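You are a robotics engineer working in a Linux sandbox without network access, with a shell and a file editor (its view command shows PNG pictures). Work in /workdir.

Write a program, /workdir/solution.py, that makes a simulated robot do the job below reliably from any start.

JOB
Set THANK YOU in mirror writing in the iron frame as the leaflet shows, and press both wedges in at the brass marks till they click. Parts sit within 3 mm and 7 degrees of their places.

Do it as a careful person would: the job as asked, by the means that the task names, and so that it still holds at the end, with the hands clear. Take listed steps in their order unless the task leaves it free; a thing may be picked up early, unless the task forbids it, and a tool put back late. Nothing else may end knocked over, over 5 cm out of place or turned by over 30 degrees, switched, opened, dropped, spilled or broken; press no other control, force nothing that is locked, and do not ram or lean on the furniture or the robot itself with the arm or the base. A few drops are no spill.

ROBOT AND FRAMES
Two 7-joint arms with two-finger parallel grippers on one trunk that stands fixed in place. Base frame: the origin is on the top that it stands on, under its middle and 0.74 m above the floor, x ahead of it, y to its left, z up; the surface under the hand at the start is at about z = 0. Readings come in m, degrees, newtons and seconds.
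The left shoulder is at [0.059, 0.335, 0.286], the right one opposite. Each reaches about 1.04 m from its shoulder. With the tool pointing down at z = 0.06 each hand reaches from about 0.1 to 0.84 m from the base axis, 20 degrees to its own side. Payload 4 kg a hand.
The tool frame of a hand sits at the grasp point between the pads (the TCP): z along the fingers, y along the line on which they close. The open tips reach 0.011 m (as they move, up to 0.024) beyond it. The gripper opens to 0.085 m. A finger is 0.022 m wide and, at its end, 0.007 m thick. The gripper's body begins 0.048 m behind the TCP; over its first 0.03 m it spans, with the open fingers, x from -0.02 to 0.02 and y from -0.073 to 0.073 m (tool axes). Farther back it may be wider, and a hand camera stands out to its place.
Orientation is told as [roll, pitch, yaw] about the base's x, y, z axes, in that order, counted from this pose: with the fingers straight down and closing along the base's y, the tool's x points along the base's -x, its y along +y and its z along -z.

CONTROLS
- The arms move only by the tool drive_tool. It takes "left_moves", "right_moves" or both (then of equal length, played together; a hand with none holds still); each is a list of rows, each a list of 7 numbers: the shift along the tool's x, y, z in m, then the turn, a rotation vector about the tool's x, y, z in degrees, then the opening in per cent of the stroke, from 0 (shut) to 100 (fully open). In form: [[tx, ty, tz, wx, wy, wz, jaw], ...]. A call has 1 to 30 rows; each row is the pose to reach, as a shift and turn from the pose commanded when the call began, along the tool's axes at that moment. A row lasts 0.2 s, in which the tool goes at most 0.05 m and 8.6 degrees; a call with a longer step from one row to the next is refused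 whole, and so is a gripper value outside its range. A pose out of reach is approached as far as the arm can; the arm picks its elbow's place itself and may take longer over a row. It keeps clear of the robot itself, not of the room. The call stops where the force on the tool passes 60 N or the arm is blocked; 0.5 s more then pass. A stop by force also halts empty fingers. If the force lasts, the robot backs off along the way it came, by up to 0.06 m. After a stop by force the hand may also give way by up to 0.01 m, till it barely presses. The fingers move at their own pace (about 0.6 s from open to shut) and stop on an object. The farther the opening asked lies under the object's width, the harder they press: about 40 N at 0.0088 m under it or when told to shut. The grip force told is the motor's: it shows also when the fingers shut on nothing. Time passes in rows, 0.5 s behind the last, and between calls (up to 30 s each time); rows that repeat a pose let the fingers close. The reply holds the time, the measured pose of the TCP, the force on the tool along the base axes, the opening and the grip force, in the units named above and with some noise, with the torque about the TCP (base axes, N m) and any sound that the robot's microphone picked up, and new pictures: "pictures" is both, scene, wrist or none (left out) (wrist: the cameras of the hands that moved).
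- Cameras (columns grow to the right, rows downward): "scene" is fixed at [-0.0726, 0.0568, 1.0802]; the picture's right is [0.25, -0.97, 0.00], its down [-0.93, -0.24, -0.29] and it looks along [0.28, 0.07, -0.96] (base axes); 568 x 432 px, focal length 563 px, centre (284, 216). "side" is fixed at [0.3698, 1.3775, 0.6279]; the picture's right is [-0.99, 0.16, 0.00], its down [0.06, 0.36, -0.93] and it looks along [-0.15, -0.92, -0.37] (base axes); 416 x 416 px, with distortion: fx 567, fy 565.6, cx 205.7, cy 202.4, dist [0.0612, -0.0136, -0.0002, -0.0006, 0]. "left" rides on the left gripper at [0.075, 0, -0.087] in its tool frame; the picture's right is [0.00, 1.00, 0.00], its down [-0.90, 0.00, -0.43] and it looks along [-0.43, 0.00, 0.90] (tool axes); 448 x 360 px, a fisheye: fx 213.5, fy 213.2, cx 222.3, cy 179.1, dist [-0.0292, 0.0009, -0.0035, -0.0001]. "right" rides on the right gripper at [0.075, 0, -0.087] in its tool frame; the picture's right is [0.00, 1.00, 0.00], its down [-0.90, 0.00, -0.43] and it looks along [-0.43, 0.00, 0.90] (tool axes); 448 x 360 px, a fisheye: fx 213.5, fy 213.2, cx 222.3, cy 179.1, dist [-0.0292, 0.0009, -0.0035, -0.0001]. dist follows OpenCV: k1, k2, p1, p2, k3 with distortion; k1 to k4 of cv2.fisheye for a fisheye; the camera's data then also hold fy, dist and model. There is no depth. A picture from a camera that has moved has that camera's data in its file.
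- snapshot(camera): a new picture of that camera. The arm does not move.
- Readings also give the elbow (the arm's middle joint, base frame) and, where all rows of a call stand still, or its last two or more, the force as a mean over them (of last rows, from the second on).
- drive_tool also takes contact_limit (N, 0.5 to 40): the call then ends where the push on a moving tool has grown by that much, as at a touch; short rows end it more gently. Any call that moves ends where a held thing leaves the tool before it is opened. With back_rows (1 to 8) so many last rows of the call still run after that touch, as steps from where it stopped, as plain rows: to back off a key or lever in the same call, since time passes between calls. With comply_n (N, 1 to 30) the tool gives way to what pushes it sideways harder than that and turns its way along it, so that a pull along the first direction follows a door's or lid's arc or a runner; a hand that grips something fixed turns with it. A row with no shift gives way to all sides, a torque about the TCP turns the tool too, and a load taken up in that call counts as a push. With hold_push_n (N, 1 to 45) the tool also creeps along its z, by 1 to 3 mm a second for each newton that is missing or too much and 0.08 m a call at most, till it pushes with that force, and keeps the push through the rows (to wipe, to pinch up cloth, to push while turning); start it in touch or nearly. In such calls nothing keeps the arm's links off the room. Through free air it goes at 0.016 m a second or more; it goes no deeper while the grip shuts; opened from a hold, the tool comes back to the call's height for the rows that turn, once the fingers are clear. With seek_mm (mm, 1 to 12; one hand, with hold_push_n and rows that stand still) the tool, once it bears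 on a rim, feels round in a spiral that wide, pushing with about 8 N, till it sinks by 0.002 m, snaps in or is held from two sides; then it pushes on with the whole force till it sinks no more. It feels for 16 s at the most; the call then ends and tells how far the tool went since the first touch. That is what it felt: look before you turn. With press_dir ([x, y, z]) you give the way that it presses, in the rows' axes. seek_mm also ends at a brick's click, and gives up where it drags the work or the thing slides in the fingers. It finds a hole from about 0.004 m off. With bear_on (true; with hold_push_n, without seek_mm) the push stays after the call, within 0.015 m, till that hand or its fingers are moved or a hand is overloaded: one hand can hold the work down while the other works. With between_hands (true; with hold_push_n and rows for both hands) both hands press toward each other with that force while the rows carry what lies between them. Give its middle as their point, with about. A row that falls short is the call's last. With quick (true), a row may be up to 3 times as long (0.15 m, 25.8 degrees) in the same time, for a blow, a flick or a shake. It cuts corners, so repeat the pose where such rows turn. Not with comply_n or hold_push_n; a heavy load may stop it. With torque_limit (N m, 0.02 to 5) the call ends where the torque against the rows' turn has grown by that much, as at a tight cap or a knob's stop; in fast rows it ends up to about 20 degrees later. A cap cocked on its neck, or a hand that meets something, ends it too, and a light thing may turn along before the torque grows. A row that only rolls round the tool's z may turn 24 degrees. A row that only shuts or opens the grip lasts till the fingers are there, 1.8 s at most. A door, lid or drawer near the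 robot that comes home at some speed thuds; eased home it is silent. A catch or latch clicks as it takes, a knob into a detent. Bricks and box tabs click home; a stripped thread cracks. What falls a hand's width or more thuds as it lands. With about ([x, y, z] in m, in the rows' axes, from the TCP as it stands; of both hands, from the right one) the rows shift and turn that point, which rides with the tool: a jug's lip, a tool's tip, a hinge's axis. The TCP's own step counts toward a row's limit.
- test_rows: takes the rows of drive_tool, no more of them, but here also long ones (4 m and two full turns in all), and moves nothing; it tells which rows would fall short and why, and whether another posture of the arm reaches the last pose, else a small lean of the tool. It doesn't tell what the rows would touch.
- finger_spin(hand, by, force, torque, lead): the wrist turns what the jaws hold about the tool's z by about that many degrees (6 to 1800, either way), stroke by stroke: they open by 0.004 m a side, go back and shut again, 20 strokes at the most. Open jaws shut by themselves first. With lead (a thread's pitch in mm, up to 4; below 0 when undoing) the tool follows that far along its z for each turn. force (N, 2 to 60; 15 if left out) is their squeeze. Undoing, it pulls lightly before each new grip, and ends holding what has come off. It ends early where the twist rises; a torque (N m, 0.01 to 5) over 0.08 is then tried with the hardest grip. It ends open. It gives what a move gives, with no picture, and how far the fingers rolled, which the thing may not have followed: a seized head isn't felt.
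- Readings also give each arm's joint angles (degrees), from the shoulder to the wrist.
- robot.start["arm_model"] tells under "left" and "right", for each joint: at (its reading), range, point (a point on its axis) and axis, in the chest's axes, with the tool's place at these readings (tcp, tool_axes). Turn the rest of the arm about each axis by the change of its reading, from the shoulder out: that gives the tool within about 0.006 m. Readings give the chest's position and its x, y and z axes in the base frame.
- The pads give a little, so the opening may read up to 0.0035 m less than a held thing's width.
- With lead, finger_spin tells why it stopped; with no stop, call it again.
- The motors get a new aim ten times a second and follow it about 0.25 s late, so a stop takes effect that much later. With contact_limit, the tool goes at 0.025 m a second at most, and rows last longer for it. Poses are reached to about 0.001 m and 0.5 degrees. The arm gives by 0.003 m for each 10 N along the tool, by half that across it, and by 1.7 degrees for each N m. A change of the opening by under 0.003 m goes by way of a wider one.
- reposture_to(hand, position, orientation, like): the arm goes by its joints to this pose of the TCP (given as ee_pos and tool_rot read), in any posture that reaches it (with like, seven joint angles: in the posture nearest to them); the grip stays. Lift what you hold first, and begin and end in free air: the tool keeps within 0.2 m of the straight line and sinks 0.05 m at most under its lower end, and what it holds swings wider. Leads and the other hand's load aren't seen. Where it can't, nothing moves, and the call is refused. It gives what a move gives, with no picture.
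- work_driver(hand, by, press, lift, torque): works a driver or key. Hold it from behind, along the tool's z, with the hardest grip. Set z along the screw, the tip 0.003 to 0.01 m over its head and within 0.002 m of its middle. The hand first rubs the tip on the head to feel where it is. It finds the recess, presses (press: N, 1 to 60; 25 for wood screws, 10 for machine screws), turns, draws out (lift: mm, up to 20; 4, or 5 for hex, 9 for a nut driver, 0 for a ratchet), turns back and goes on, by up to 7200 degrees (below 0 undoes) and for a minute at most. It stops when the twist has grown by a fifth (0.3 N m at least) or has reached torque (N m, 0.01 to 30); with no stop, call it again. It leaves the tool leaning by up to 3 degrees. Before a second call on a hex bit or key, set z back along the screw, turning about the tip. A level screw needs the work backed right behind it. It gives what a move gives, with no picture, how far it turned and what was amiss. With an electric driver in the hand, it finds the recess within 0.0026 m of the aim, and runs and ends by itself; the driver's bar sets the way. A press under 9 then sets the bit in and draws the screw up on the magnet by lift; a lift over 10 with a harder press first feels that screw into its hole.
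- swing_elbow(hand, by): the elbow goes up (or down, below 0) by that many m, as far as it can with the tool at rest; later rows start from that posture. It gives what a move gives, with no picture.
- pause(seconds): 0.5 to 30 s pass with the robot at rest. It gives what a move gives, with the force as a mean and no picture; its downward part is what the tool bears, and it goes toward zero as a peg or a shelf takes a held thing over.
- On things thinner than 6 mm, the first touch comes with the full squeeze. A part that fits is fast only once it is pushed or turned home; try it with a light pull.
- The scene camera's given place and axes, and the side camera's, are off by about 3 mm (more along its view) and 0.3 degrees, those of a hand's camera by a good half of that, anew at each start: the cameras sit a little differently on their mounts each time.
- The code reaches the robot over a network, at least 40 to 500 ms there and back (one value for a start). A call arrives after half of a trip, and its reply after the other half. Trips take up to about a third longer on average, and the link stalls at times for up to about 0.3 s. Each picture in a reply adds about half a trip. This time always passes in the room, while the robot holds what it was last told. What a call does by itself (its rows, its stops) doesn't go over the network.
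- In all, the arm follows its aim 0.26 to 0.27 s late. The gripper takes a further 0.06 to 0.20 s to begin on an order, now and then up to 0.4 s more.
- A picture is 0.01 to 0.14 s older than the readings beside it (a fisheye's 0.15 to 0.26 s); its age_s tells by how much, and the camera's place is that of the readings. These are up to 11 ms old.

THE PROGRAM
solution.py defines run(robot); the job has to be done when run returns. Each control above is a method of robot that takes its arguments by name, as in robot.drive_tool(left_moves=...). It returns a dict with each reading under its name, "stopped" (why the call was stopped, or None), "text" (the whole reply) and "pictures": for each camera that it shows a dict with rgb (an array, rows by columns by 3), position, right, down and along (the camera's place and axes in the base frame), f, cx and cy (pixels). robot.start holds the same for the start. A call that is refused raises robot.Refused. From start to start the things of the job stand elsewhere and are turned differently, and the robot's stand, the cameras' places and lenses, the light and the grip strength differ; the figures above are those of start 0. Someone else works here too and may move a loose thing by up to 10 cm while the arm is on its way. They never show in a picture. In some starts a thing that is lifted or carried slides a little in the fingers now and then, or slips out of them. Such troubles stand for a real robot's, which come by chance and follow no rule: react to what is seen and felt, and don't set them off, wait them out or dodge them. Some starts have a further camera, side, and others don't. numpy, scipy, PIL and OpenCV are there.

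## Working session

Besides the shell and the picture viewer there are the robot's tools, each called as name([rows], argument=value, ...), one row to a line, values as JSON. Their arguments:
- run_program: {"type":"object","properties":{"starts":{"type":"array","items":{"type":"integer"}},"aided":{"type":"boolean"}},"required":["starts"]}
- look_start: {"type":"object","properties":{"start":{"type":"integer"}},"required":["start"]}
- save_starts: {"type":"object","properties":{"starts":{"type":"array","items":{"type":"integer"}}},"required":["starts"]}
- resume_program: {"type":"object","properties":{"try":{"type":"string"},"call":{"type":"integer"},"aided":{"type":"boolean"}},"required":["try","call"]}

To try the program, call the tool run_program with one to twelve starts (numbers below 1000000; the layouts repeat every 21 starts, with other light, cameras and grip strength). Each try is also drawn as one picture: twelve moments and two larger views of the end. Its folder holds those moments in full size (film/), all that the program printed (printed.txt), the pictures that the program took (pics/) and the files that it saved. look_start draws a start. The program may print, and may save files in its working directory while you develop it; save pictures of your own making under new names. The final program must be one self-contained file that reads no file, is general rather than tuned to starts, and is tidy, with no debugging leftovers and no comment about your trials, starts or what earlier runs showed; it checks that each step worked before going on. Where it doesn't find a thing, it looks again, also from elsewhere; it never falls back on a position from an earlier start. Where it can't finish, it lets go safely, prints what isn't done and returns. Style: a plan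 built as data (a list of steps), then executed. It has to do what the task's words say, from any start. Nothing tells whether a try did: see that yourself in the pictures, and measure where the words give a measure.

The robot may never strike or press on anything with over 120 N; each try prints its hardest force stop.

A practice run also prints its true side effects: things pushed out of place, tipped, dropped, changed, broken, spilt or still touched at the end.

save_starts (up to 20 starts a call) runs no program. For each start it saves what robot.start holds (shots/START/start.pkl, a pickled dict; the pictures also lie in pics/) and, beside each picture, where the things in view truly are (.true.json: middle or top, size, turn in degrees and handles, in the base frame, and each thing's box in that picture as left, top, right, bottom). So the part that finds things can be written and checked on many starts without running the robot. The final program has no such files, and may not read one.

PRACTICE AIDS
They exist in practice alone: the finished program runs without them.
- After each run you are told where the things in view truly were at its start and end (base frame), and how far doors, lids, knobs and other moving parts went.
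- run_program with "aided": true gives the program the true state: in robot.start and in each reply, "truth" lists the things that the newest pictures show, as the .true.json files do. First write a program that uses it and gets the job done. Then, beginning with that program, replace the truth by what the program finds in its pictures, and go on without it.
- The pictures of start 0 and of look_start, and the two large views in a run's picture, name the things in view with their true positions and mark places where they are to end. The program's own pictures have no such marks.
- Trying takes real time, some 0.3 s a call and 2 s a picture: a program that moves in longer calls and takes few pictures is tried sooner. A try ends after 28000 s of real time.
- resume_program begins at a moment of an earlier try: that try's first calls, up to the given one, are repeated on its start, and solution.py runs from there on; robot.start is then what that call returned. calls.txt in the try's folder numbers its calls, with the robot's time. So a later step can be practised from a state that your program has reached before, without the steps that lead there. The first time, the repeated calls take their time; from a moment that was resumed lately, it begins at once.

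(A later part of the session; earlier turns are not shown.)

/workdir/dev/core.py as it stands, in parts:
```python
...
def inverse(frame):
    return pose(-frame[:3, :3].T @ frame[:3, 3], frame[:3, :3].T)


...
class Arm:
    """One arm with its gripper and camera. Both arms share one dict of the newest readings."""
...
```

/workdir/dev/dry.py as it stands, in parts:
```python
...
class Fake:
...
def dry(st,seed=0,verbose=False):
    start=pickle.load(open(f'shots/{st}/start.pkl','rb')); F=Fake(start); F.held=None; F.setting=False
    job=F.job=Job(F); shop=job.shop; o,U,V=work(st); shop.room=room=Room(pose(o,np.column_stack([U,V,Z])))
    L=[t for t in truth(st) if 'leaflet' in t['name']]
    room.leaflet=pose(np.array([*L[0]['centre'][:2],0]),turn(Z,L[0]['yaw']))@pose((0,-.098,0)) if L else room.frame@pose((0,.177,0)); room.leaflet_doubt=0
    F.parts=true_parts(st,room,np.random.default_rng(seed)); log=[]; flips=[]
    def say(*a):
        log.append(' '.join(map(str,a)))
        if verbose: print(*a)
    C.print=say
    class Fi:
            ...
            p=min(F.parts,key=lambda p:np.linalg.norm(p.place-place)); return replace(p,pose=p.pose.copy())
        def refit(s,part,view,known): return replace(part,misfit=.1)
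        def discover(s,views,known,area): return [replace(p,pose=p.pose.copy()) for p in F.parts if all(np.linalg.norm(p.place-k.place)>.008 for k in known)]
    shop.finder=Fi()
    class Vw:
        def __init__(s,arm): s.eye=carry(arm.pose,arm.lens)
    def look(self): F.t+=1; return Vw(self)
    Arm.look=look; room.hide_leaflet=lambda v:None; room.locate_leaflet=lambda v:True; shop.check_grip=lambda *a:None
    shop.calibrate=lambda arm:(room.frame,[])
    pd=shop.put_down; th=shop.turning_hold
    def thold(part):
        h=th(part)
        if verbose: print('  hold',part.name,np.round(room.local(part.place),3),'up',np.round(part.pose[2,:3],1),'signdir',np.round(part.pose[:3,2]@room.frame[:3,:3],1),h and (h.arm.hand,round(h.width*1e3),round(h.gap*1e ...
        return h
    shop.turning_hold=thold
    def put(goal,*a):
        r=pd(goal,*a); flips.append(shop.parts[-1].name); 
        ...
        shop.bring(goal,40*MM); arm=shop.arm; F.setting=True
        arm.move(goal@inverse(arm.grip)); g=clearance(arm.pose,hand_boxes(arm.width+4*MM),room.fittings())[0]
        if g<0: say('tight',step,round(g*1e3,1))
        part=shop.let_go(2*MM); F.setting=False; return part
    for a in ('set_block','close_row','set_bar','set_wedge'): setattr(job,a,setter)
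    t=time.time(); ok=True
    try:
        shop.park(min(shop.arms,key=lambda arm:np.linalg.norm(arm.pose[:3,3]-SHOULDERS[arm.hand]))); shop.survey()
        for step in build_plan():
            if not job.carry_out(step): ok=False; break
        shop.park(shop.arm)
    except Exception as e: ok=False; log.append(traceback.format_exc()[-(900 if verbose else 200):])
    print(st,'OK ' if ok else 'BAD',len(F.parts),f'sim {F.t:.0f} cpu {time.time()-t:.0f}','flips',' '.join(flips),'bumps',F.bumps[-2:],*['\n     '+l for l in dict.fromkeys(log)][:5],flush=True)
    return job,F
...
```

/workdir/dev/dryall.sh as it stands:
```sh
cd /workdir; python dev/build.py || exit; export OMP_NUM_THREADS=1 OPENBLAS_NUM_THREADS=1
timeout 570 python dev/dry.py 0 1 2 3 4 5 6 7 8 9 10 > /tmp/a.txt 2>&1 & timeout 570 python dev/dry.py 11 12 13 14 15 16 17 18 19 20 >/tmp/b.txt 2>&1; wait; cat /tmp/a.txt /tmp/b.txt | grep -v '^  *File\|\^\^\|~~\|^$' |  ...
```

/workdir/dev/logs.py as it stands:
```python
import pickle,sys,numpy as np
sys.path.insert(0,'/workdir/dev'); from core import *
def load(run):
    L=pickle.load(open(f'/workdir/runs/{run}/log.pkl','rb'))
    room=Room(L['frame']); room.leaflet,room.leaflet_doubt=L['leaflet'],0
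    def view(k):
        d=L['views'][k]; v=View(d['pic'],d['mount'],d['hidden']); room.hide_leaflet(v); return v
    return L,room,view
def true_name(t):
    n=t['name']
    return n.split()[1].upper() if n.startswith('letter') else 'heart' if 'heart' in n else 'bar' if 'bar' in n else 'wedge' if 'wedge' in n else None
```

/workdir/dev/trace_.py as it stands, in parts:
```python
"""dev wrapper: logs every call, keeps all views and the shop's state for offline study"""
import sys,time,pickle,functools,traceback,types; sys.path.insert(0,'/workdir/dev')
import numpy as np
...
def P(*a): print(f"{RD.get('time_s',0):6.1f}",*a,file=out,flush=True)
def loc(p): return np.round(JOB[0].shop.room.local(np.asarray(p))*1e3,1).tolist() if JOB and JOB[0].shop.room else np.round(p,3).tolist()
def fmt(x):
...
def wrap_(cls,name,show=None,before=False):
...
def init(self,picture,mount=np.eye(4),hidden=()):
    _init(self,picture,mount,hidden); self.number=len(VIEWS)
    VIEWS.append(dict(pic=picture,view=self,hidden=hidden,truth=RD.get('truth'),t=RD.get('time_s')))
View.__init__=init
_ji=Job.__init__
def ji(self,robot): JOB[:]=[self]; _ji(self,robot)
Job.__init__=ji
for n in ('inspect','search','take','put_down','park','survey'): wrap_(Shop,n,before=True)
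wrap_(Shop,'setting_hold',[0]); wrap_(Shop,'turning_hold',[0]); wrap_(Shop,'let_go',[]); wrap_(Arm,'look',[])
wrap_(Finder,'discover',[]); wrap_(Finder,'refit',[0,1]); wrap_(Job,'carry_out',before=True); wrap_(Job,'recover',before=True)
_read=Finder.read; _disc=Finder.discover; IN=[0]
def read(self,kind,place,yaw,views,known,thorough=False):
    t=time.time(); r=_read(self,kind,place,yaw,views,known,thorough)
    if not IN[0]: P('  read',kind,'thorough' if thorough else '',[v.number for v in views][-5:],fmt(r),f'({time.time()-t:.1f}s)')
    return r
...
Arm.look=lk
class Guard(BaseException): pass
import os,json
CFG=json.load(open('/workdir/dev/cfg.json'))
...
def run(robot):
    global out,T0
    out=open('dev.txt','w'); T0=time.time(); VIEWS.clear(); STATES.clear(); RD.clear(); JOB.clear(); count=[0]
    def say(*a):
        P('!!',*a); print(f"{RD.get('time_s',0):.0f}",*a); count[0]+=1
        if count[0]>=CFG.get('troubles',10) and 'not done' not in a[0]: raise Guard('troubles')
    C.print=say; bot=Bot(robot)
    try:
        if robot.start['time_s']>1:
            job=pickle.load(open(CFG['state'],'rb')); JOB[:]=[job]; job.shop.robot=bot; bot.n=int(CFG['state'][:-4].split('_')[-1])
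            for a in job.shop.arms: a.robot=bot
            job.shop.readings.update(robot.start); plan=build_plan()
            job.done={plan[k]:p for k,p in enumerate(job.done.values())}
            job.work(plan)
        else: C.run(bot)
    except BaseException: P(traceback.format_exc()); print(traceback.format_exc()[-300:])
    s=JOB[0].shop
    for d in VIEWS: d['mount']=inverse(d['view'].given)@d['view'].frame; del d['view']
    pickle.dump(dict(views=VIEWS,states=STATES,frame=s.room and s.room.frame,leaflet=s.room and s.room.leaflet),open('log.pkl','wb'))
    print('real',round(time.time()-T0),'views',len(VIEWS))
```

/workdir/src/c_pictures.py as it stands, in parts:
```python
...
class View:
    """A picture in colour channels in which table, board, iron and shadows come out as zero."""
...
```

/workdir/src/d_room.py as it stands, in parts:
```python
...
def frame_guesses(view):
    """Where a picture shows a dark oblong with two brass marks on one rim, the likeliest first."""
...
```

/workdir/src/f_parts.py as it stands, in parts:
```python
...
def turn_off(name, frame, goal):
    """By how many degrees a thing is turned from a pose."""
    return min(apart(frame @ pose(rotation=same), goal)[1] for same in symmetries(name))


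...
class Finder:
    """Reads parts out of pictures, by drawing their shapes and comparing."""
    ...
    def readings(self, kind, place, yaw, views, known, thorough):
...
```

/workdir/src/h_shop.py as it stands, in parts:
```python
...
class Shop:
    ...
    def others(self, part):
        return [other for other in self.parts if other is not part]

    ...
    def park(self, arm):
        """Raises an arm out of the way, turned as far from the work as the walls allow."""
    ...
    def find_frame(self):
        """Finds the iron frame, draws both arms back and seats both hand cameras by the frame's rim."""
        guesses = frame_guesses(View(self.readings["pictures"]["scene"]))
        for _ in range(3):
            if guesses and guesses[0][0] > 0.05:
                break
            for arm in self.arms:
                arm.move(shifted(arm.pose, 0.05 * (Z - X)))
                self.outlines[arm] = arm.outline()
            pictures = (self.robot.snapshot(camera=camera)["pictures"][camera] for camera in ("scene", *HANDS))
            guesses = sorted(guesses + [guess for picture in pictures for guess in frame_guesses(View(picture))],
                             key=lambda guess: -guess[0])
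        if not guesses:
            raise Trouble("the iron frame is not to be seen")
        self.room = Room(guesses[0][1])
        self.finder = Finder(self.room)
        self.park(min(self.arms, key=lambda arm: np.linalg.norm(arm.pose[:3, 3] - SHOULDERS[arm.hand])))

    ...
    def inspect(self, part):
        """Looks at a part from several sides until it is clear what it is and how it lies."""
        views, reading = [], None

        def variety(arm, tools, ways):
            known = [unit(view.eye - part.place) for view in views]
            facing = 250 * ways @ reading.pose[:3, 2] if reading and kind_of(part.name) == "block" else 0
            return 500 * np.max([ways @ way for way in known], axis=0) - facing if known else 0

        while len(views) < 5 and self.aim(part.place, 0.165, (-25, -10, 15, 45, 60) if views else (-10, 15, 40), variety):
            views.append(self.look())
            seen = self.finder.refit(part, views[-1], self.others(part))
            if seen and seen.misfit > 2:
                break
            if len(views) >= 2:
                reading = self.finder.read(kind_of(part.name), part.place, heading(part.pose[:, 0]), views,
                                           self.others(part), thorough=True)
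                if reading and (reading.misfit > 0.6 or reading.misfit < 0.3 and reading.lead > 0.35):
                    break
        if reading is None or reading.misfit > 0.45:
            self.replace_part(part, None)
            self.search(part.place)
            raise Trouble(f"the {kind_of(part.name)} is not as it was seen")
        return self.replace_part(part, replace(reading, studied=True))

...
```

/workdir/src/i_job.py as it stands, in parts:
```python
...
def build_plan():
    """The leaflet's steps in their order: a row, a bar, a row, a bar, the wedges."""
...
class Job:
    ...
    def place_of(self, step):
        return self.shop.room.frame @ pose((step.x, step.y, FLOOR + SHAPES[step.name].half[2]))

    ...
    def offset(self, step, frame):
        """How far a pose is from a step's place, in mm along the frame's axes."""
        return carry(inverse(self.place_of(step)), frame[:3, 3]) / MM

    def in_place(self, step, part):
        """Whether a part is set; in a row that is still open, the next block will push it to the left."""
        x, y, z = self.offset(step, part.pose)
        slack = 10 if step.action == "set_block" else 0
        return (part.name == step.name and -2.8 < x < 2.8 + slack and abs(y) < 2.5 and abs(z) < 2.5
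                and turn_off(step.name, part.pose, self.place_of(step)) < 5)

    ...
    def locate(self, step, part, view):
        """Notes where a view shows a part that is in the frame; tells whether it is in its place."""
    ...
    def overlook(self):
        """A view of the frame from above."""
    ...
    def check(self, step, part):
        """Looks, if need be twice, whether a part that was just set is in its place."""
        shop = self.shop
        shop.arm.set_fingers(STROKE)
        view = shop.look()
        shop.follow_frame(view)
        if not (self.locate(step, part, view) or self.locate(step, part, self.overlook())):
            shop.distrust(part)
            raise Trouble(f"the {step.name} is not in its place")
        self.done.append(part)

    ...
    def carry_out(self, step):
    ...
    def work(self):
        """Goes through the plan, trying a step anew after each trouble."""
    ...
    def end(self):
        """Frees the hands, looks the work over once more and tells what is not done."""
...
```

```bash
cd /workdir && cat > dev/ed.py <<'E'
def edit(p,*pairs):
    p='/workdir/'+p; s=open(p).read()
    for a,b in pairs:
        assert s.count(a)==1,(p,a,s.count(a))
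        s=s.replace(a,b)
    open(p,'w').write(s)
E
python - <<'E'
import sys; sys.path.insert(0,'/workdir/dev'); from ed import edit
edit('src/h_shop.py',
('''        guesses = frame_guesses(View(self.readings["pictures"]["scene"]))
''','''        guesses = [] if self.setbacks else frame_guesses(View(self.robot.start["pictures"]["scene"]))
'''),
('''            seen = self.finder.refit(part, views[-1], self.others(part))
            if seen and seen.misfit > 2:
                break
            if len(views) >= 2:
''','''            if len(views) == 1:
                seen = self.finder.refit(part, views[0], self.others(part))
                if seen and seen.misfit > 5:
                    break
            else:
'''))
edit('src/i_job.py',
('''        if not (self.locate(step, part, view) or self.locate(step, part, self.overlook())):
''','''        if not (self.locate(step, part, view) or self.locate(step, part, self.overlook())
                or part.studied and self.in_place(step, part)):
'''))
edit('dev/trace_.py',
("def ji(self,robot): JOB[:]=[self]; _ji(self,robot)","def ji(self,robot,plan): JOB[:]=[self]; _ji(self,robot,plan)"),
("dict(pic=picture,view=self,hidden=hidden,","dict(pic=picture,view=self,mount=mount,hidden=hidden,"),
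("    for d in VIEWS: d['mount']=inverse(d['view'].given)@d['view'].frame; del d['view']\n","    for d in VIEWS: del d['view']\n"),
("frame=s.room and s.room.frame,","frame=s.room and s.room.table,"),
("""plan=build_plan()
            job.done={plan[k]:p for k,p in enumerate(job.done.values())}
            job.work(plan)
""","""job.plan=build_plan()
            job.work(); job.end()
"""),
("for n in ('inspect','search','take',","for n in ('inspect','search','search_type','take',"),
("wrap_(Job,'recover',before=True)","wrap_(Job,'recover',before=True); wrap_(Job,'misplaced'); wrap_(Job,'touch'); wrap_(Job,'sink',[]); wrap_(Job,'lag')"),
("wrap_(Finder,'refit',[0,1]); ",""),
("class Guard(BaseException): pass","""_rf=Finder.refit; QUIET=[0]
def rf(self,part,view,known):
    r=_rf(self,part,view,known)
    if not QUIET[0]: P('  refit',f'v{view.number}',fmt(r))
    return r
Finder.refit=rf
_lo=Job.locate
def lo(self,step,part,view):
    QUIET[0]=1; seen=[]; old=Finder.refit
    def spy(s,*a): r=old(s,*a); seen.append(r and round(r.misfit,2)); return r
    Finder.refit=spy
    try: r=_lo(self,step,part,view)
    finally: QUIET[0]=0; Finder.refit=old
    P('  locate',step.name,f'v{view.number}',self.offset(step,part.pose).round(1).tolist(),f'{turn_off(step.name,part.pose,self.place_of(step)):.1f}',seen,r,'frame',loc(self.shop.room.frame[:3,3])[:2]); return r
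Job.locate=lo
class Guard(BaseException): pass"""),
("if count[0]>=CFG.get('troubles',10) and 'not done' not in a[0]:","if count[0]>=CFG.get('troubles',10) and 'not done' not in str(a[0]):"))
edit('dev/dry.py',
("job=F.job=Job(F);","job=F.job=Job(F,build_plan());"),
("def discover(s,views,known,area):","def discover(s,colours,views,known):"),
("    shop.calibrate=lambda arm:(room.frame,[])","    shop.calibrate=lambda arm:(room.frame,[]); shop.follow_frame=lambda v:None; C.ColourMap=lambda *a:None; job.press_bar=job.press_wedge=lambda s:None; Arm.rest=lambda s:None"),
("""        for step in build_plan():
            if not job.carry_out(step): ok=False; break
        shop.park(shop.arm)
""","""        job.work(); ok=len(job.done)==14; job.end()
"""))
E
python dev/build.py && cat dev/dryall.sh && time bash dev/dryall.sh
```

```text
2070 lines
cd /workdir; python dev/build.py || exit; export OMP_NUM_THREADS=1 OPENBLAS_NUM_THREADS=1
timeout 570 python dev/dry.py 0 1 2 3 4 5 6 7 8 9 10 > /tmp/a.txt 2>&1 & timeout 570 python dev/dry.py 11 12 13 14 15 16 17 18 19 20 >/tmp/b.txt 2>&1; wait; cat /tmp/a.txt /tmp/b.txt | grep -v '^  *File\|\^\^\|~~\|^$' | cut -c1-200
2070 lines
0 OK  14 sim 504 cpu 16 flips N H H T U bumps []
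1 OK  15 sim 518 cpu 20 flips T U U heart heart bumps []
2 OK  15 sim 530 cpu 14 flips T T heart Y bar bumps []
3 OK  15 sim 536 cpu 14 flips A A O wedge wedge bumps []
4 OK  15 sim 517 cpu 13 flips H T U Y bar bumps []
5 OK  14 sim 601 cpu 16 flips K N A U O wedge wedge bumps []
6 OK  16 sim 532 cpu 15 flips K A T U bar wedge bumps []
7 OK  14 sim 521 cpu 13 flips N T O heart wedge bumps []
8 OK  15 sim 650 cpu 19 flips K N N U bar bar wedge wedge wedge bumps []
9 OK  15 sim 443 cpu 7 flips bar heart bar bumps []
10 OK  14 sim 560 cpu 13 flips K K N U wedge bumps []
11 OK  14 sim 559 cpu 16 flips K N N Y heart bar bumps []
12 OK  15 sim 523 cpu 13 flips K O heart heart bar bumps []
13 OK  14 sim 540 cpu 15 flips T U O Y bar wedge bumps []
14 OK  15 sim 397 cpu 5 flips Y bumps []
15 OK  15 sim 521 cpu 16 flips K N heart U Y bumps []
16 OK  15 sim 451 cpu 8 flips N heart bar bumps []
17 OK  14 sim 471 cpu 8 flips U O wedge bumps []
18 OK  15 sim 483 cpu 13 flips K H H bar bumps []
19 OK  14 sim 584 cpu 15 flips N A U heart bar bar bar bumps []
20 OK  15 sim 516 cpu 11 flips T heart Y heart bar bumps []
real	2m42.491s
user	4m12.248s
sys	0m4.174s
```

```bash
cd /workdir && echo '{"troubles":6,"cap":1300}' > dev/cfg.json && cat solution.py && python dev/build.py
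```

```text
import sys; sys.path.insert(0,'/workdir/dev')
from trace_ import run
2070 lines
```

run_program(starts=[35], aided=true)

```text
start 35: the program ran to its end; ended at 925 s after 448 calls; force stops 0; side effects: none; picture: runs/012_start35/film.png
truly, at the start (base frame, m): letter t block middle [0.328, 0.061, 0.021], turned -46.0 degrees; letter h block middle [0.265, -0.083, 0.021], turned -152.0 degrees; letter a block middle [0.495, -0.088, 0.021], turned -144.0 degrees; letter n block middle [0.6, -0.367, 0.012], turned 27.0 degrees; letter k block middle [0.252, 0.116, 0.021], turned -19.0 degrees; spacing bar middle [0.19, -0.309, 0.007], turned -155.0 degrees; heart block middle [0.322, -0.279, 0.012], turned 42.0 degrees; letter y block middle [0.461, -0.422, 0.016], turned 160.0 degrees; letter o block middle [0.267, 0.064, 0.021], turned -105.0 degrees; letter u block middle [0.175, 0.086, 0.021], turned 106.0 degrees; heart block middle [0.563, -0.303, 0.021], turned 131.0 degrees; spacing bar middle [0.606, -0.244, 0.016], turned 156.0 degrees; brass wedge middle [0.31, -0.003, 0.023], turned 157.0 degrees; brass wedge middle [0.416, -0.064, 0.023], turned 7.0 degrees; type setting leaflet middle [0.555, 0.043, 0.133], turned -46.0 degrees; letter r block middle [0.473, -0.356, 0.021], turned -45.0 degrees
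truly, at the end (base frame, m): letter t block middle [0.398, -0.146, 0.026], turned -45.0 degrees; letter h block middle [0.383, -0.131, 0.026], turned 135.0 degrees; letter a block middle [0.367, -0.115, 0.026], turned -45.0 degrees; letter n block middle [0.351, -0.099, 0.026], turned -45.0 degrees; letter k block middle [0.335, -0.084, 0.026], turned -45.0 degrees; spacing bar middle [0.353, -0.128, 0.021], turned 135.0 degrees; heart block middle [0.309, -0.11, 0.026], turned -45.0 degrees; letter y block middle [0.356, -0.156, 0.026], turned -44.0 degrees; letter o block middle [0.34, -0.14, 0.026], turned 135.0 degrees; letter u block middle [0.324, -0.125, 0.026], turned -45.0 degrees; heart block middle [0.371, -0.173, 0.026], turned -44.0 degrees; spacing bar middle [0.323, -0.161, 0.026], turned -43.0 degrees; brass wedge middle [0.31, -0.003, 0.023], turned 157.0 degrees; brass wedge middle [0.416, -0.064, 0.023], turned 7.0 degrees; iron type frame middle [0.346, -0.136, 0.017], turned -45.0 degrees; type board middle [0.36, -0.122, 0.009], turned -45.0 degrees
503 Y at 21, -7 mm: the block has moved
674 bar at 0, -26 mm: the bar does not lie flat
716 bar at 0, -26 mm: there is no way to grip the bar
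800 bar at 0, -26 mm: the fingers shut to 0 mm on the bar
866 bar at 0, -26 mm: the fingers shut to 0 mm on the bar
925 bar at 0, -26 mm: the fingers shut to 0 mm on the bar
^^^^^^^^^^^^^^^^^^^^^^^^^^^^^^^^
  File "/workdir/dev/trace_.py", line 112, in say
    if count[0]>=CFG.get('troubles',10) and 'not done' not in str(a[0]): raise Guard('troubles')
                                                                         ^^^^^^^^^^^^^^^^^^^^^^^
trace_.Guard: troubles

real 805 views 82
```

```bash
cd /workdir && cat dev/show.sh && dev/show.sh 012_start35 615 720 170
```

```text
#!/bin/bash
# show.sh run t0 t1 : compact call log
awk -v a=$2 -v b=$3 '$1+0>=a && $1+0<=b' runs/$1/dev.txt | sed "s/{'stopped in row[^}]*tool got\"}//; s/{'[a-z]* hand out of reach.*/OOR/; s/ drive / /; s/ ([0-9.]*s)$//" | grep -v "look = " | cut -c1-${4:-130}
 617.1     #325 r n15 c2.0 [46.6, -8.9, 69.6] w25.4 F[1.7, 0.4, 0.4] TOUCH 12 
 618.4     #326 r n2 c [46.4, -9.1, 69.6] w25.4 F[2.3, 0.6, 0.4]  
 622.1     #327 r n14 c9 [46.9, -9.5, 54.4] w25.4 F[0.9, -1.1, 0.9] TOUCH 14 
 622.1   sink = -0.1997
 623.3     #328 r n2 c [47.4, -9.4, 55.9] w25.4 F[1.0, 0.4, -0.5]  
 625.2     #329 r n6 c2.0 [47.3, -6.9, 55.7] w25.4 F[-0.3, -1.8, 0.4] TOUCH 5  
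 626.4     #330 r n1 c [47.3, -6.7, 55.7] w28.7 F[-0.7, -0.4, 0.2]  
 628.3     #331 r n5 c [46.6, -7.8, 110.8] w28.7 F[-0.4, -0.4, -0.4]  
 628.3   let_go = <heart [42.9, -7.0, 26.6] yaw0.1 t0 m0.00 l0.00>
 629.9     #332 r n1 c [46.5, -7.4, 110.5] w85.0 F[0.8, -0.0, 0.2]  
 631.2   locate heart v56 [0.8, -0.9, 0.0] 0.5 [np.float32(0.05), np.float32(0.06), np.float32(0.06)] True frame [-0.4, 0.4]
 631.2 > carry_out bar at 0, -26 mm
 631.2   setting_hold <bar [259.9, 107.8, 16.0] yaw-158.8 t0 m0.06 l0.88> = <right w12 g6 a[-0.1, 0.0, -0.99] p[43.0, 0.0, 25.0] ->[-0.4, -25.4, 21.0]>
 631.2 > take <bar [259.9, 107.8, 16.0] yaw-158.8 t0 m0.06 l0.88> <right w12 g6 a[-0.1, 0.0, -0.99] p[43.0, 0.0, 25.0] ->[-0.4, -25.4, 21.0]>
 633.3     #335 swing r n0 c [46.5, -7.4, 110.6] w85.0 F[-0.8, 1.0, -0.7]  OOR
 635.8     #336 r n8 c [220.6, 92.6, 95.6] w85.0 F[0.1, -0.5, -0.1]  
 637.1   refit v57 <bar [259.5, 107.5, 16.0] yaw-158.6 t0 m0.06 l0.88>
 637.1   read bar  [13, 14, 15, 16, 57] <bar [260.1, 107.8, 16.0] yaw-158.6 t0 m0.06 l1.27>
 639.4     #339 r n3 c [219.4, 92.0, 71.4] w24.3 F[0.2, 1.2, 0.3]  
 641.5     #340 r n6 c4 [221.4, 91.1, 46.9] w24.3 F[0.7, -0.3, 0.3]  
 642.9     #341 r n3 c4 [219.4, 92.1, 41.3] w24.3 F[-0.3, 1.5, -0.2]  
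 644.3     #342 r n1 c [219.5, 91.9, 41.4] w12.0 F[0.2, 0.2, -0.4]  
 646.0     #343 r n4 c [219.5, 92.3, 96.9] w12.0 F[-0.1, 0.3, 0.7]  
 652.8     #344 r n29 c [42.0, -47.5, 86.2] w12.0 F[0.4, 0.1, 0.2]  
 654.0   grip [0.0, 0.0, 0.0] [0.0, 0.0, 0.0]
 654.0   lag = [0.7977 1.556]
 656.0     #347 r n3 c [42.1, -29.4, 79.9] w12.0 F[-0.1, -0.4, -1.1]  
 658.1     #348 r n6 c3 [42.7, -31.2, 61.2] w12.0 F[-0.6, 0.6, 0.2]  
 661.4     #349 r n13 c2.0 [42.3, -25.7, 61.5] w12.0 F[-0.1, -1.0, -0.3] TOUCH 12 
 663.5     #350 r n13 c2.0 [39.6, -25.5, 61.6] w12.0 F[-1.2, -0.6, -0.3] TOUCH 6  
 664.9     #351 r n1 c [39.9, -25.5, 61.5] w15.9 F[0.2, -0.1, -0.1]  
 666.8     #352 r n5 c [40.2, -25.3, 80.0] w15.9 F[-0.4, 0.5, -0.4]  
 666.8   let_go = <bar [-0.3, -25.5, 31.7] yaw-0.1 t6 m0.00 l0.00>
 668.0     #353 r n1 c [40.2, -25.5, 79.8] w0.0 F[1.3, -0.1, 0.7]  
 670.3     #354 r n7 c [40.0, -33.2, 77.6] w0.0 F[0.9, 0.7, 0.0]  
 672.7     #355 r n8 c6 [39.9, -32.9, 62.5] w0.0 F[-0.0, -1.1, 0.7] TOUCH 8  
 672.7   touch 0.04 -0.0333 0.028 6 = 0.03828
 674.3     #356 r n4 c [39.0, -33.5, 111.9] w0.0 F[-0.3, -0.6, -0.3]  
 674.3 !! bar at 0, -26 mm: the bar does not lie flat
 674.3 > recover
 675.6 > carry_out bar at 0, -26 mm
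 675.6 > inspect <bar [-0.3, -25.5, 31.7] yaw-0.1 t6 m0.00 l0.00>
 677.3     #358 r n4 c [-21.3, -24.0, 108.9] w85.3 F[-0.4, -1.2, 0.5]  
 678.6   refit v59 <bar [2.9, -26.4, 31.7] yaw0.2 t6 m0.12 l0.00>
 685.5     #361 r n27 c [-0.3, -25.9, 110.9] w85.3 F[0.1, 0.4, 0.1]  
 686.8   read bar thorough [59, 60] <bar [-0.2, -26.2, 20.0] yaw-0.2 t90 m0.15 l0.11>
 694.5     #364 r n14 c [-0.5, -26.6, 111.8] w85.3 F[0.2, -0.5, -0.2]  
 695.8   read bar thorough [59, 60, 61] <bar [-0.2, -26.2, 20.0] yaw-0.2 t90 m0.15 l0.11>
 704.9     #367 r n9 c [-1.2, -25.4, 111.2] w85.3 F[0.4, -0.1, -0.1]  
 706.2   read bar thorough [59, 60, 61, 62] <bar [-0.2, -26.2, 20.0] yaw-0.2 t90 m0.15 l0.11>
 714.8     #370 r n5 c [-1.0, -25.7, 111.3] w85.3 F[0.4, -0.0, 0.6]  
 716.2   read bar thorough [59, 60, 61, 62, 63] <bar [-0.2, -26.2, 20.0] yaw-0.2 t90 m0.15 l0.11>
 716.2   inspect = <bar [-0.2, -26.2, 20.0] yaw-0.2 t90 m0.15 l0.11>
 716.2   turning_hold <bar [-0.2, -26.2, 20.0] yaw-0.2 t90 m0.15 l0.11> = None
 716.2 !! bar at 0, -26 mm: there is no way to grip the bar
 716.2 > recover
```

```bash
cd /workdir && cat src/i_job.py
```

```text
# ---------------------------------------------------------------- the job

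ROWS = (("K", "N", "A", "H", "T"), ("heart", "U", "O", "Y", "heart"))  # from the left, seen from the brass marks
ATTEMPTS, TROUBLES = 8, 40  # setbacks borne in one step, and in all
NUDGE = 2.0  # a push from the side, in N, that leaves the frame where it is


@dataclass(frozen=True)
class Step:
    """One part to be set, with the middle of its place in the frame's axes."""
    name: str
    x: float
    y: float
    depth: float  # how far down from its top the fingers may hold it
    action: str  # how it is put in
    finish: str = ""  # how it is pressed home

    def __str__(self):
        return f"{self.name} at {self.x / MM:.0f}, {self.y / MM:.0f} mm"


def build_plan():
    """The leaflet's steps in their order: a row, a bar, a row, a bar, the wedges."""
    plan, far = [], INNER[1]
    for row, depth in zip(ROWS, (10 * MM, 6.5 * MM)):
        left = -INNER[0]
        for name in row:
            half = SHAPES[name].half
            action = "close_row" if left + 3 * half[0] > INNER[0] else "set_block"
            plan.append(Step(name, left + half[0], far - half[1], depth, action))
            left += 2 * half[0]
        far -= 2 * SHAPES[row[0]].half[1]
        plan.append(Step("bar", 0.0, far - SHAPES["bar"].half[1], 6 * MM, "set_bar", "press_bar"))
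        far -= 2 * SHAPES["bar"].half[1]
    return plan + [Step("wedge", x, (far - INNER[1]) / 2, 9 * MM, "set_wedge", "press_wedge") for x in MARKS]


class Job:
    def __init__(self, robot, plan):
        self.shop, self.plan = Shop(robot), plan
        self.done = []  # the parts that are set, in the plan's order
        self.disturbed = False  # something may have knocked them

    def place_of(self, step):
        return self.shop.room.frame @ pose((step.x, step.y, FLOOR + SHAPES[step.name].half[2]))

    def along(self, x=0.0, y=0.0, z=0.0):
        """A shift in mm along the frame's axes."""
        return self.shop.room.frame[:3, :3] @ (x, y, z) * MM

    def offset(self, step, frame):
        """How far a pose is from a step's place, in mm along the frame's axes."""
        return carry(inverse(self.place_of(step)), frame[:3, 3]) / MM

    def in_place(self, step, part):
        """Whether a part is set; in a row that is still open, the next block will push it to the left."""
        x, y, z = self.offset(step, part.pose)
        slack = 10 if step.action == "set_block" else 0
        return (part.name == step.name and -2.8 < x < 2.8 + slack and abs(y) < 2.5 and abs(z) < 2.5
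                and turn_off(step.name, part.pose, self.place_of(step)) < 5)

    def loose(self):
        return [part for part in self.shop.parts if part not in self.done]

    # ---- fetching

    def choose(self, name):
        """The loose part to work on next in order to get one of this name upright."""
        shop = self.shop
        for look_again in (self.survey_anew, shop.search_type, None):
            loose = [part for part in self.loose() if kind_of(part.name) == kind_of(name)]
            known = [part for part in loose if part.plain or part.studied and part.tilt < 45]
            wanted = [part for part in known if part.name == name] or [part for part in loose if part not in known]
            if wanted:
                return min(wanted, key=lambda part: (part.name != name, part.studied and not part.upright,
                                                     np.linalg.norm(shop.room.in_frame(part.place))))
            if look_again:
                look_again()
        raise Trouble(f"no {name} is to be found")

    def survey_anew(self):
        self.shop.parts = list(self.done)
        self.shop.survey(shift=0.03 * (self.shop.setbacks % 3 - 1))

    def move_out(self, part):
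        """Brings a part to an open spot, and nearer to upright."""
        hold = self.shop.turning_hold(part)
        if hold is None:
            self.shop.distrust(part)
            raise Trouble(f"there is no way to grip the {kind_of(part.name)}")
        self.shop.take(part, hold)
        self.shop.put_down(hold.goal)

    def fetch(self, step):
        """Takes the part for a step, after turning it upright if need be; returns the pose it is to end in."""
        shop = self.shop
        for _ in range(16):
            part = self.choose(step.name)
            if part in self.strays():
                raise Trouble(f"a {kind_of(part.name)} lies loose in the frame")
            if not (part.plain or part.studied):
                shop.inspect(part)
                continue
            ways = symmetries(step.name) if part.upright and part.name == step.name else []
            for same in (same for same in ways if (part.pose[:3, :3] @ same)[2, 2] > 0):
                tools = pose(rotation=same) @ setting_grips(step.name, step.depth)
                hold = shop.setting_hold(part, tools, self.place_of(step) @ pose(rotation=same.T))
                if hold:
                    shop.take(part, hold)
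                    return hold.goal
            self.move_out(part)
        raise Trouble(f"the {step.name} does not come upright")

    # ---- setting

    def lag(self):
        """By how many mm the parts set last still stand to the right of and short of their places."""
        offsets = [(0, 0, 0)] + [self.offset(step, part.pose) for step, part in zip(self.plan, self.done)]
        return max(offsets[-1][0], 0), max(-min(y for _, y, _ in offsets[-5:]), 0)

    def lower(self, goal):
        """Brings the held part straight down to a pose, where it must meet nothing."""
        arm = self.shop.arm
        tool = goal @ inverse(arm.grip)
        arm.move(shifted(tool, (TYPE_TOP + 5 * MM + arm.load.shape.half[2] - goal[2, 3]) * Z))
        if arm.feel(tool, 3, step=3 * MM) and arm.pose[2, 3] > tool[2, 3] + 2 * MM:
            raise Trouble(f"the {arm.load.name} met something on its way down")

    def nudge(self, x=0.0, y=0.0):
        """Moves the hand sideways by up to so many mm along the frame's axes, until it meets something."""
        arm = self.shop.arm
        arm.feel(shifted(arm.pose, self.along(x, y)), NUDGE, step=0.7 * MM)

    def sink(self, step, force, depth):
        """Moves the held part down until it meets this force; returns how many mm it is then over its place."""
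        arm = self.shop.arm
        arm.feel(shifted(arm.pose, self.along(z=-depth)), force, step=1.5 * MM)
        return self.offset(step, arm.pose @ arm.grip)[2]

    def set_block(self, step, goal):
        """A block comes down clear of the others, and is slid to the back and to the left."""
        right, short = self.lag()
        self.shop.bring(goal, 40 * MM)
        self.lower(shifted(goal, self.along(4 + right, -2.5 - short, 2)))
        self.nudge(y=6 + short)
        self.nudge(x=-8 - right, y=-0.3)
        self.sink(step, 6, 7)
        return self.shop.let_go(2 * MM)

    def close_row(self, step, goal):
        """The last block pushes the row together from over the rim and goes down along its neighbour."""
        arm, (right, short) = self.shop.arm, self.lag()
        self.shop.bring(goal, 40 * MM)
        self.lower(shifted(goal, self.along(4 + right, -1.5 - short, 14.5)))
        for lean in (0.8, 1.4, 0.2, 1.8):
            self.nudge(x=-10 - right)
            arm.move(shifted(arm.pose, self.along(x=-lean)))
            height = self.sink(step, 9, 20)
            if height < 5.5:
                arm.move(shifted(arm.pose, self.along(x=lean, z=1.5)))
                self.nudge(y=3 + short)
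                return self.shop.let_go(2 * MM)
            arm.move(shifted(arm.pose, self.along(2 + lean, -0.7, 14.5 - height)))
        raise Trouble("the last block does not go into the row")

    def set_bar(self, step, goal):
        """The fingers have to stay over the row, so the bar goes in left end first and slips down the last bit."""
        shop, arm, place = self.shop, self.shop.arm, self.place_of(step)
        shop.bring(shifted(goal, self.along(y=-22)), 40 * MM)
        same, foot, low = inverse(place) @ goal, SHAPES["bar"].half * (-1, 0, -1), RIM - 5 * MM
        x, _, z = carry(same @ inverse(arm.grip), tip(arm.width) * Z) - foot
        dip = np.degrees(np.arcsin((TYPE_TOP + 1.5 * MM - low) / np.hypot(x, z)) - np.arctan2(z, x))
        dipped = place @ pose(foot + (low - FLOOR) * Z, turn(Y, -dip)) @ pose(-foot) @ same
        self.lower(shifted(dipped, self.along(4, -4.5 - self.lag()[1] / 2)))
        self.nudge(y=9)
        self.nudge(x=-9, y=-0.3)
        return shop.let_go(2 * MM, 18 * MM)

    def set_wedge(self, step, goal):
        """A wedge is stood in the gap behind its brass mark."""
        self.shop.bring(goal, 40 * MM)
        self.lower(shifted(goal, self.along(y=-self.lag()[1] / 2, z=15)))
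        if self.sink(step, 6, 17) > 9:
            raise Trouble("the wedge does not go into the gap")
        return self.shop.let_go(3 * MM, 30 * MM)

    def touch(self, x, y, height, force):
        """Comes down with the shut fingertips on something of about this height; returns where they stop."""
        shop = self.shop
        tools = np.array([shop.room.frame @ pose((x, y, height + tip(0)), hand_turn(yaw)) for yaw in (0, 180)])
        arm, tool = shop.handiest(tools)
        arm.set_fingers(0)
        shop.go(arm, shifted(tool, 25 * MM * Z))
        if not arm.feel(shifted(tool, 3 * MM * Z), force, step=3 * MM):
            arm.feel(shifted(tool, -6 * MM * Z), force, step=MM)
        return arm.pose[2, 3] - tip(0)

    def press_bar(self, step):
        top = FLOOR + 2 * SHAPES["bar"].half[2]
        height = self.touch(0.04, step.y - 7.5 * MM, top, 6)
        self.shop.arm.move(lifted(self.shop.arm.pose, 50 * MM))
        if height > top + 2.5 * MM:
            raise Trouble("the bar does not lie flat")

    def press_wedge(self, step):
        top = FLOOR + 2 * SHAPES["wedge"].half[2]
        self.touch(step.x, step.y, top, 4)
        arm = self.shop.arm
        for force in (8, 15, 25, 40):
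            arm.feel(shifted(arm.pose, -15 * MM * Z), force, step=MM)
        arm.move(lifted(arm.pose, 50 * MM))

    # ---- checking

    def locate(self, step, part, view):
        """Notes where a view shows a part that is in the frame; tells whether it is in its place."""
        shop, place = self.shop, self.place_of(step)
        shifts = (0, 5, 10) if kind_of(step.name) == "block" else (0,)
        readings = [shop.finder.refit(Part(step.name, shifted(place, self.along(x))), view, shop.others(part)) for x in shifts]
        seen = min(filter(None, readings), key=fit_of, default=None)
        if seen is None or seen.misfit > 0.35:
            return False
        part.name, part.pose = seen.name, seen.pose
        return self.in_place(step, part)

    def overlook(self):
        """A view of the frame from above."""
        shop = self.shop
        if not shop.aim(carry(shop.room.frame, RIM * Z), 0.19, (5, 15, 25)):
            raise Trouble("there is no way to look at the frame")
        view = shop.look()
        shop.follow_frame(view)
        return view

    def check(self, step, part):
        """Looks, if need be twice, whether a part that was just set is in its place."""
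        shop = self.shop
        shop.arm.set_fingers(STROKE)
        view = shop.look()
        shop.follow_frame(view)
        if not (self.locate(step, part, view) or self.locate(step, part, self.overlook())
                or part.studied and self.in_place(step, part)):
            shop.distrust(part)
            raise Trouble(f"the {step.name} is not in its place")
        self.done.append(part)

    def misplaced(self):
        """Looks at all that is set; returns the numbers of the steps whose parts are not in their places."""
        numbers = range(len(self.done))
        for _ in range(2):
            if numbers:
                view = self.overlook()
                numbers = sorted(k for k in reversed(numbers) if not self.locate(self.plan[k], self.done[k], view))
        return numbers

    def strays(self):
        """The loose parts that lie in or on the frame."""
        space = slab(self.shop.room.frame, *np.outer(OUTER / MM - 3, (-1, 1)), (FLOOR / MM, 80))
        return [part for part in self.loose() if clearance(part.pose, [(np.eye(4), part.shape.half)], [space])[0] < 0]

    def clear_frame(self):
        """Takes out what lies loose in the frame, and sees whether the row under way has suffered."""
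        shop = self.shop
        for _ in range(16):
            part = max(self.strays(), key=lambda part: shop.room.in_frame(part.place) @ (1, -1, 10), default=None)
            if part is None:
                break
            self.disturbed = True
            if part.studied:
                self.move_out(part)
            else:
                shop.inspect(part)
        if self.disturbed:
            knocked = [k for k in self.misplaced() if all(kind_of(part.name) == "block" for part in self.done[k:])]
            self.disturbed = False
            if knocked:
                while len(self.done) > knocked[0]:
                    shop.distrust(self.done.pop())
                raise Trouble(f"the {self.plan[knocked[0]].name} has been knocked out of its place")

    def landed(self, step):
        """A loose part that has come to lie just where a step wants it, or None."""
        for part in self.strays():
            if not part.studied:
                self.shop.inspect(part)
        return next((part for part in self.strays() if self.in_place(step, part)), None)

    # ---- working through the plan

    def carry_out(self, step):
        part = self.landed(step)
        if part is None:
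            self.clear_frame()
            part = getattr(self, step.action)(step, self.fetch(step))
        if step.finish:
            getattr(self, step.finish)(step)
        self.check(step, part)

    def recover(self):
        """After a trouble: puts down what the hand still holds, or looks for what it has lost."""
        shop, arm = self.shop, self.shop.arm
        arm.rest()
        tool, lost = arm.pose, bool(arm.load) and arm.width < EMPTY
        if lost:
            arm.load = None
        self.disturbed |= bool(self.done) and np.linalg.norm(shop.room.in_frame(tool[:3, 3])[:2]) < 0.15
        if tool[2, 3] < 0.09:
            arm.move(lifted(tool, 0.1 - tool[2, 3]))
        if arm.load:
            shop.put_aside()
        elif lost:
            shop.search(tool[:3, 3], reach=0.18)

    def work(self):
        """Goes through the plan, trying a step anew after each trouble."""
        shop, troubles = self.shop, 0
        while len(self.done) < len(self.plan) and shop.setbacks < ATTEMPTS and troubles < TROUBLES:
            try:
                if shop.setbacks:
                    self.recover()
                if not shop.surveyed:
                    shop.find_frame()
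                    shop.survey()
                self.carry_out(self.plan[len(self.done)])
                shop.setbacks = 0
            except (Trouble, shop.robot.Refused) as trouble:
                print(f"{self.plan[len(self.done)]}: {trouble}")
                shop.setbacks, troubles = shop.setbacks + 1, troubles + 1

    def let_down(self):
        """Lets go safely of a part that is still held."""
        arm = self.shop.arm
        if arm.load:
            arm.feel(shifted(arm.pose, -arm.pose[2, 3] * Z), 3, step=8 * MM)
            self.shop.let_go(6 * MM)

    def report(self):
        for k in self.misplaced():
            print(f"not seen in its place: {self.plan[k]}")

    def end(self):
        """Frees the hands, looks the work over once more and tells what is not done."""
        shop = self.shop
        actions = [self.recover] * bool(shop.arm.load) + [self.let_down, self.report, lambda: shop.park(shop.arm)]
        for action in actions if shop.room else []:
            try:
                action()
            except (Trouble, shop.robot.Refused) as trouble:
                print(trouble)
        for step in self.plan[len(self.done):]:
            print(f"not done: {step}")


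def run(robot):
    job = Job(robot, build_plan())
    job.work()
    job.end()
```

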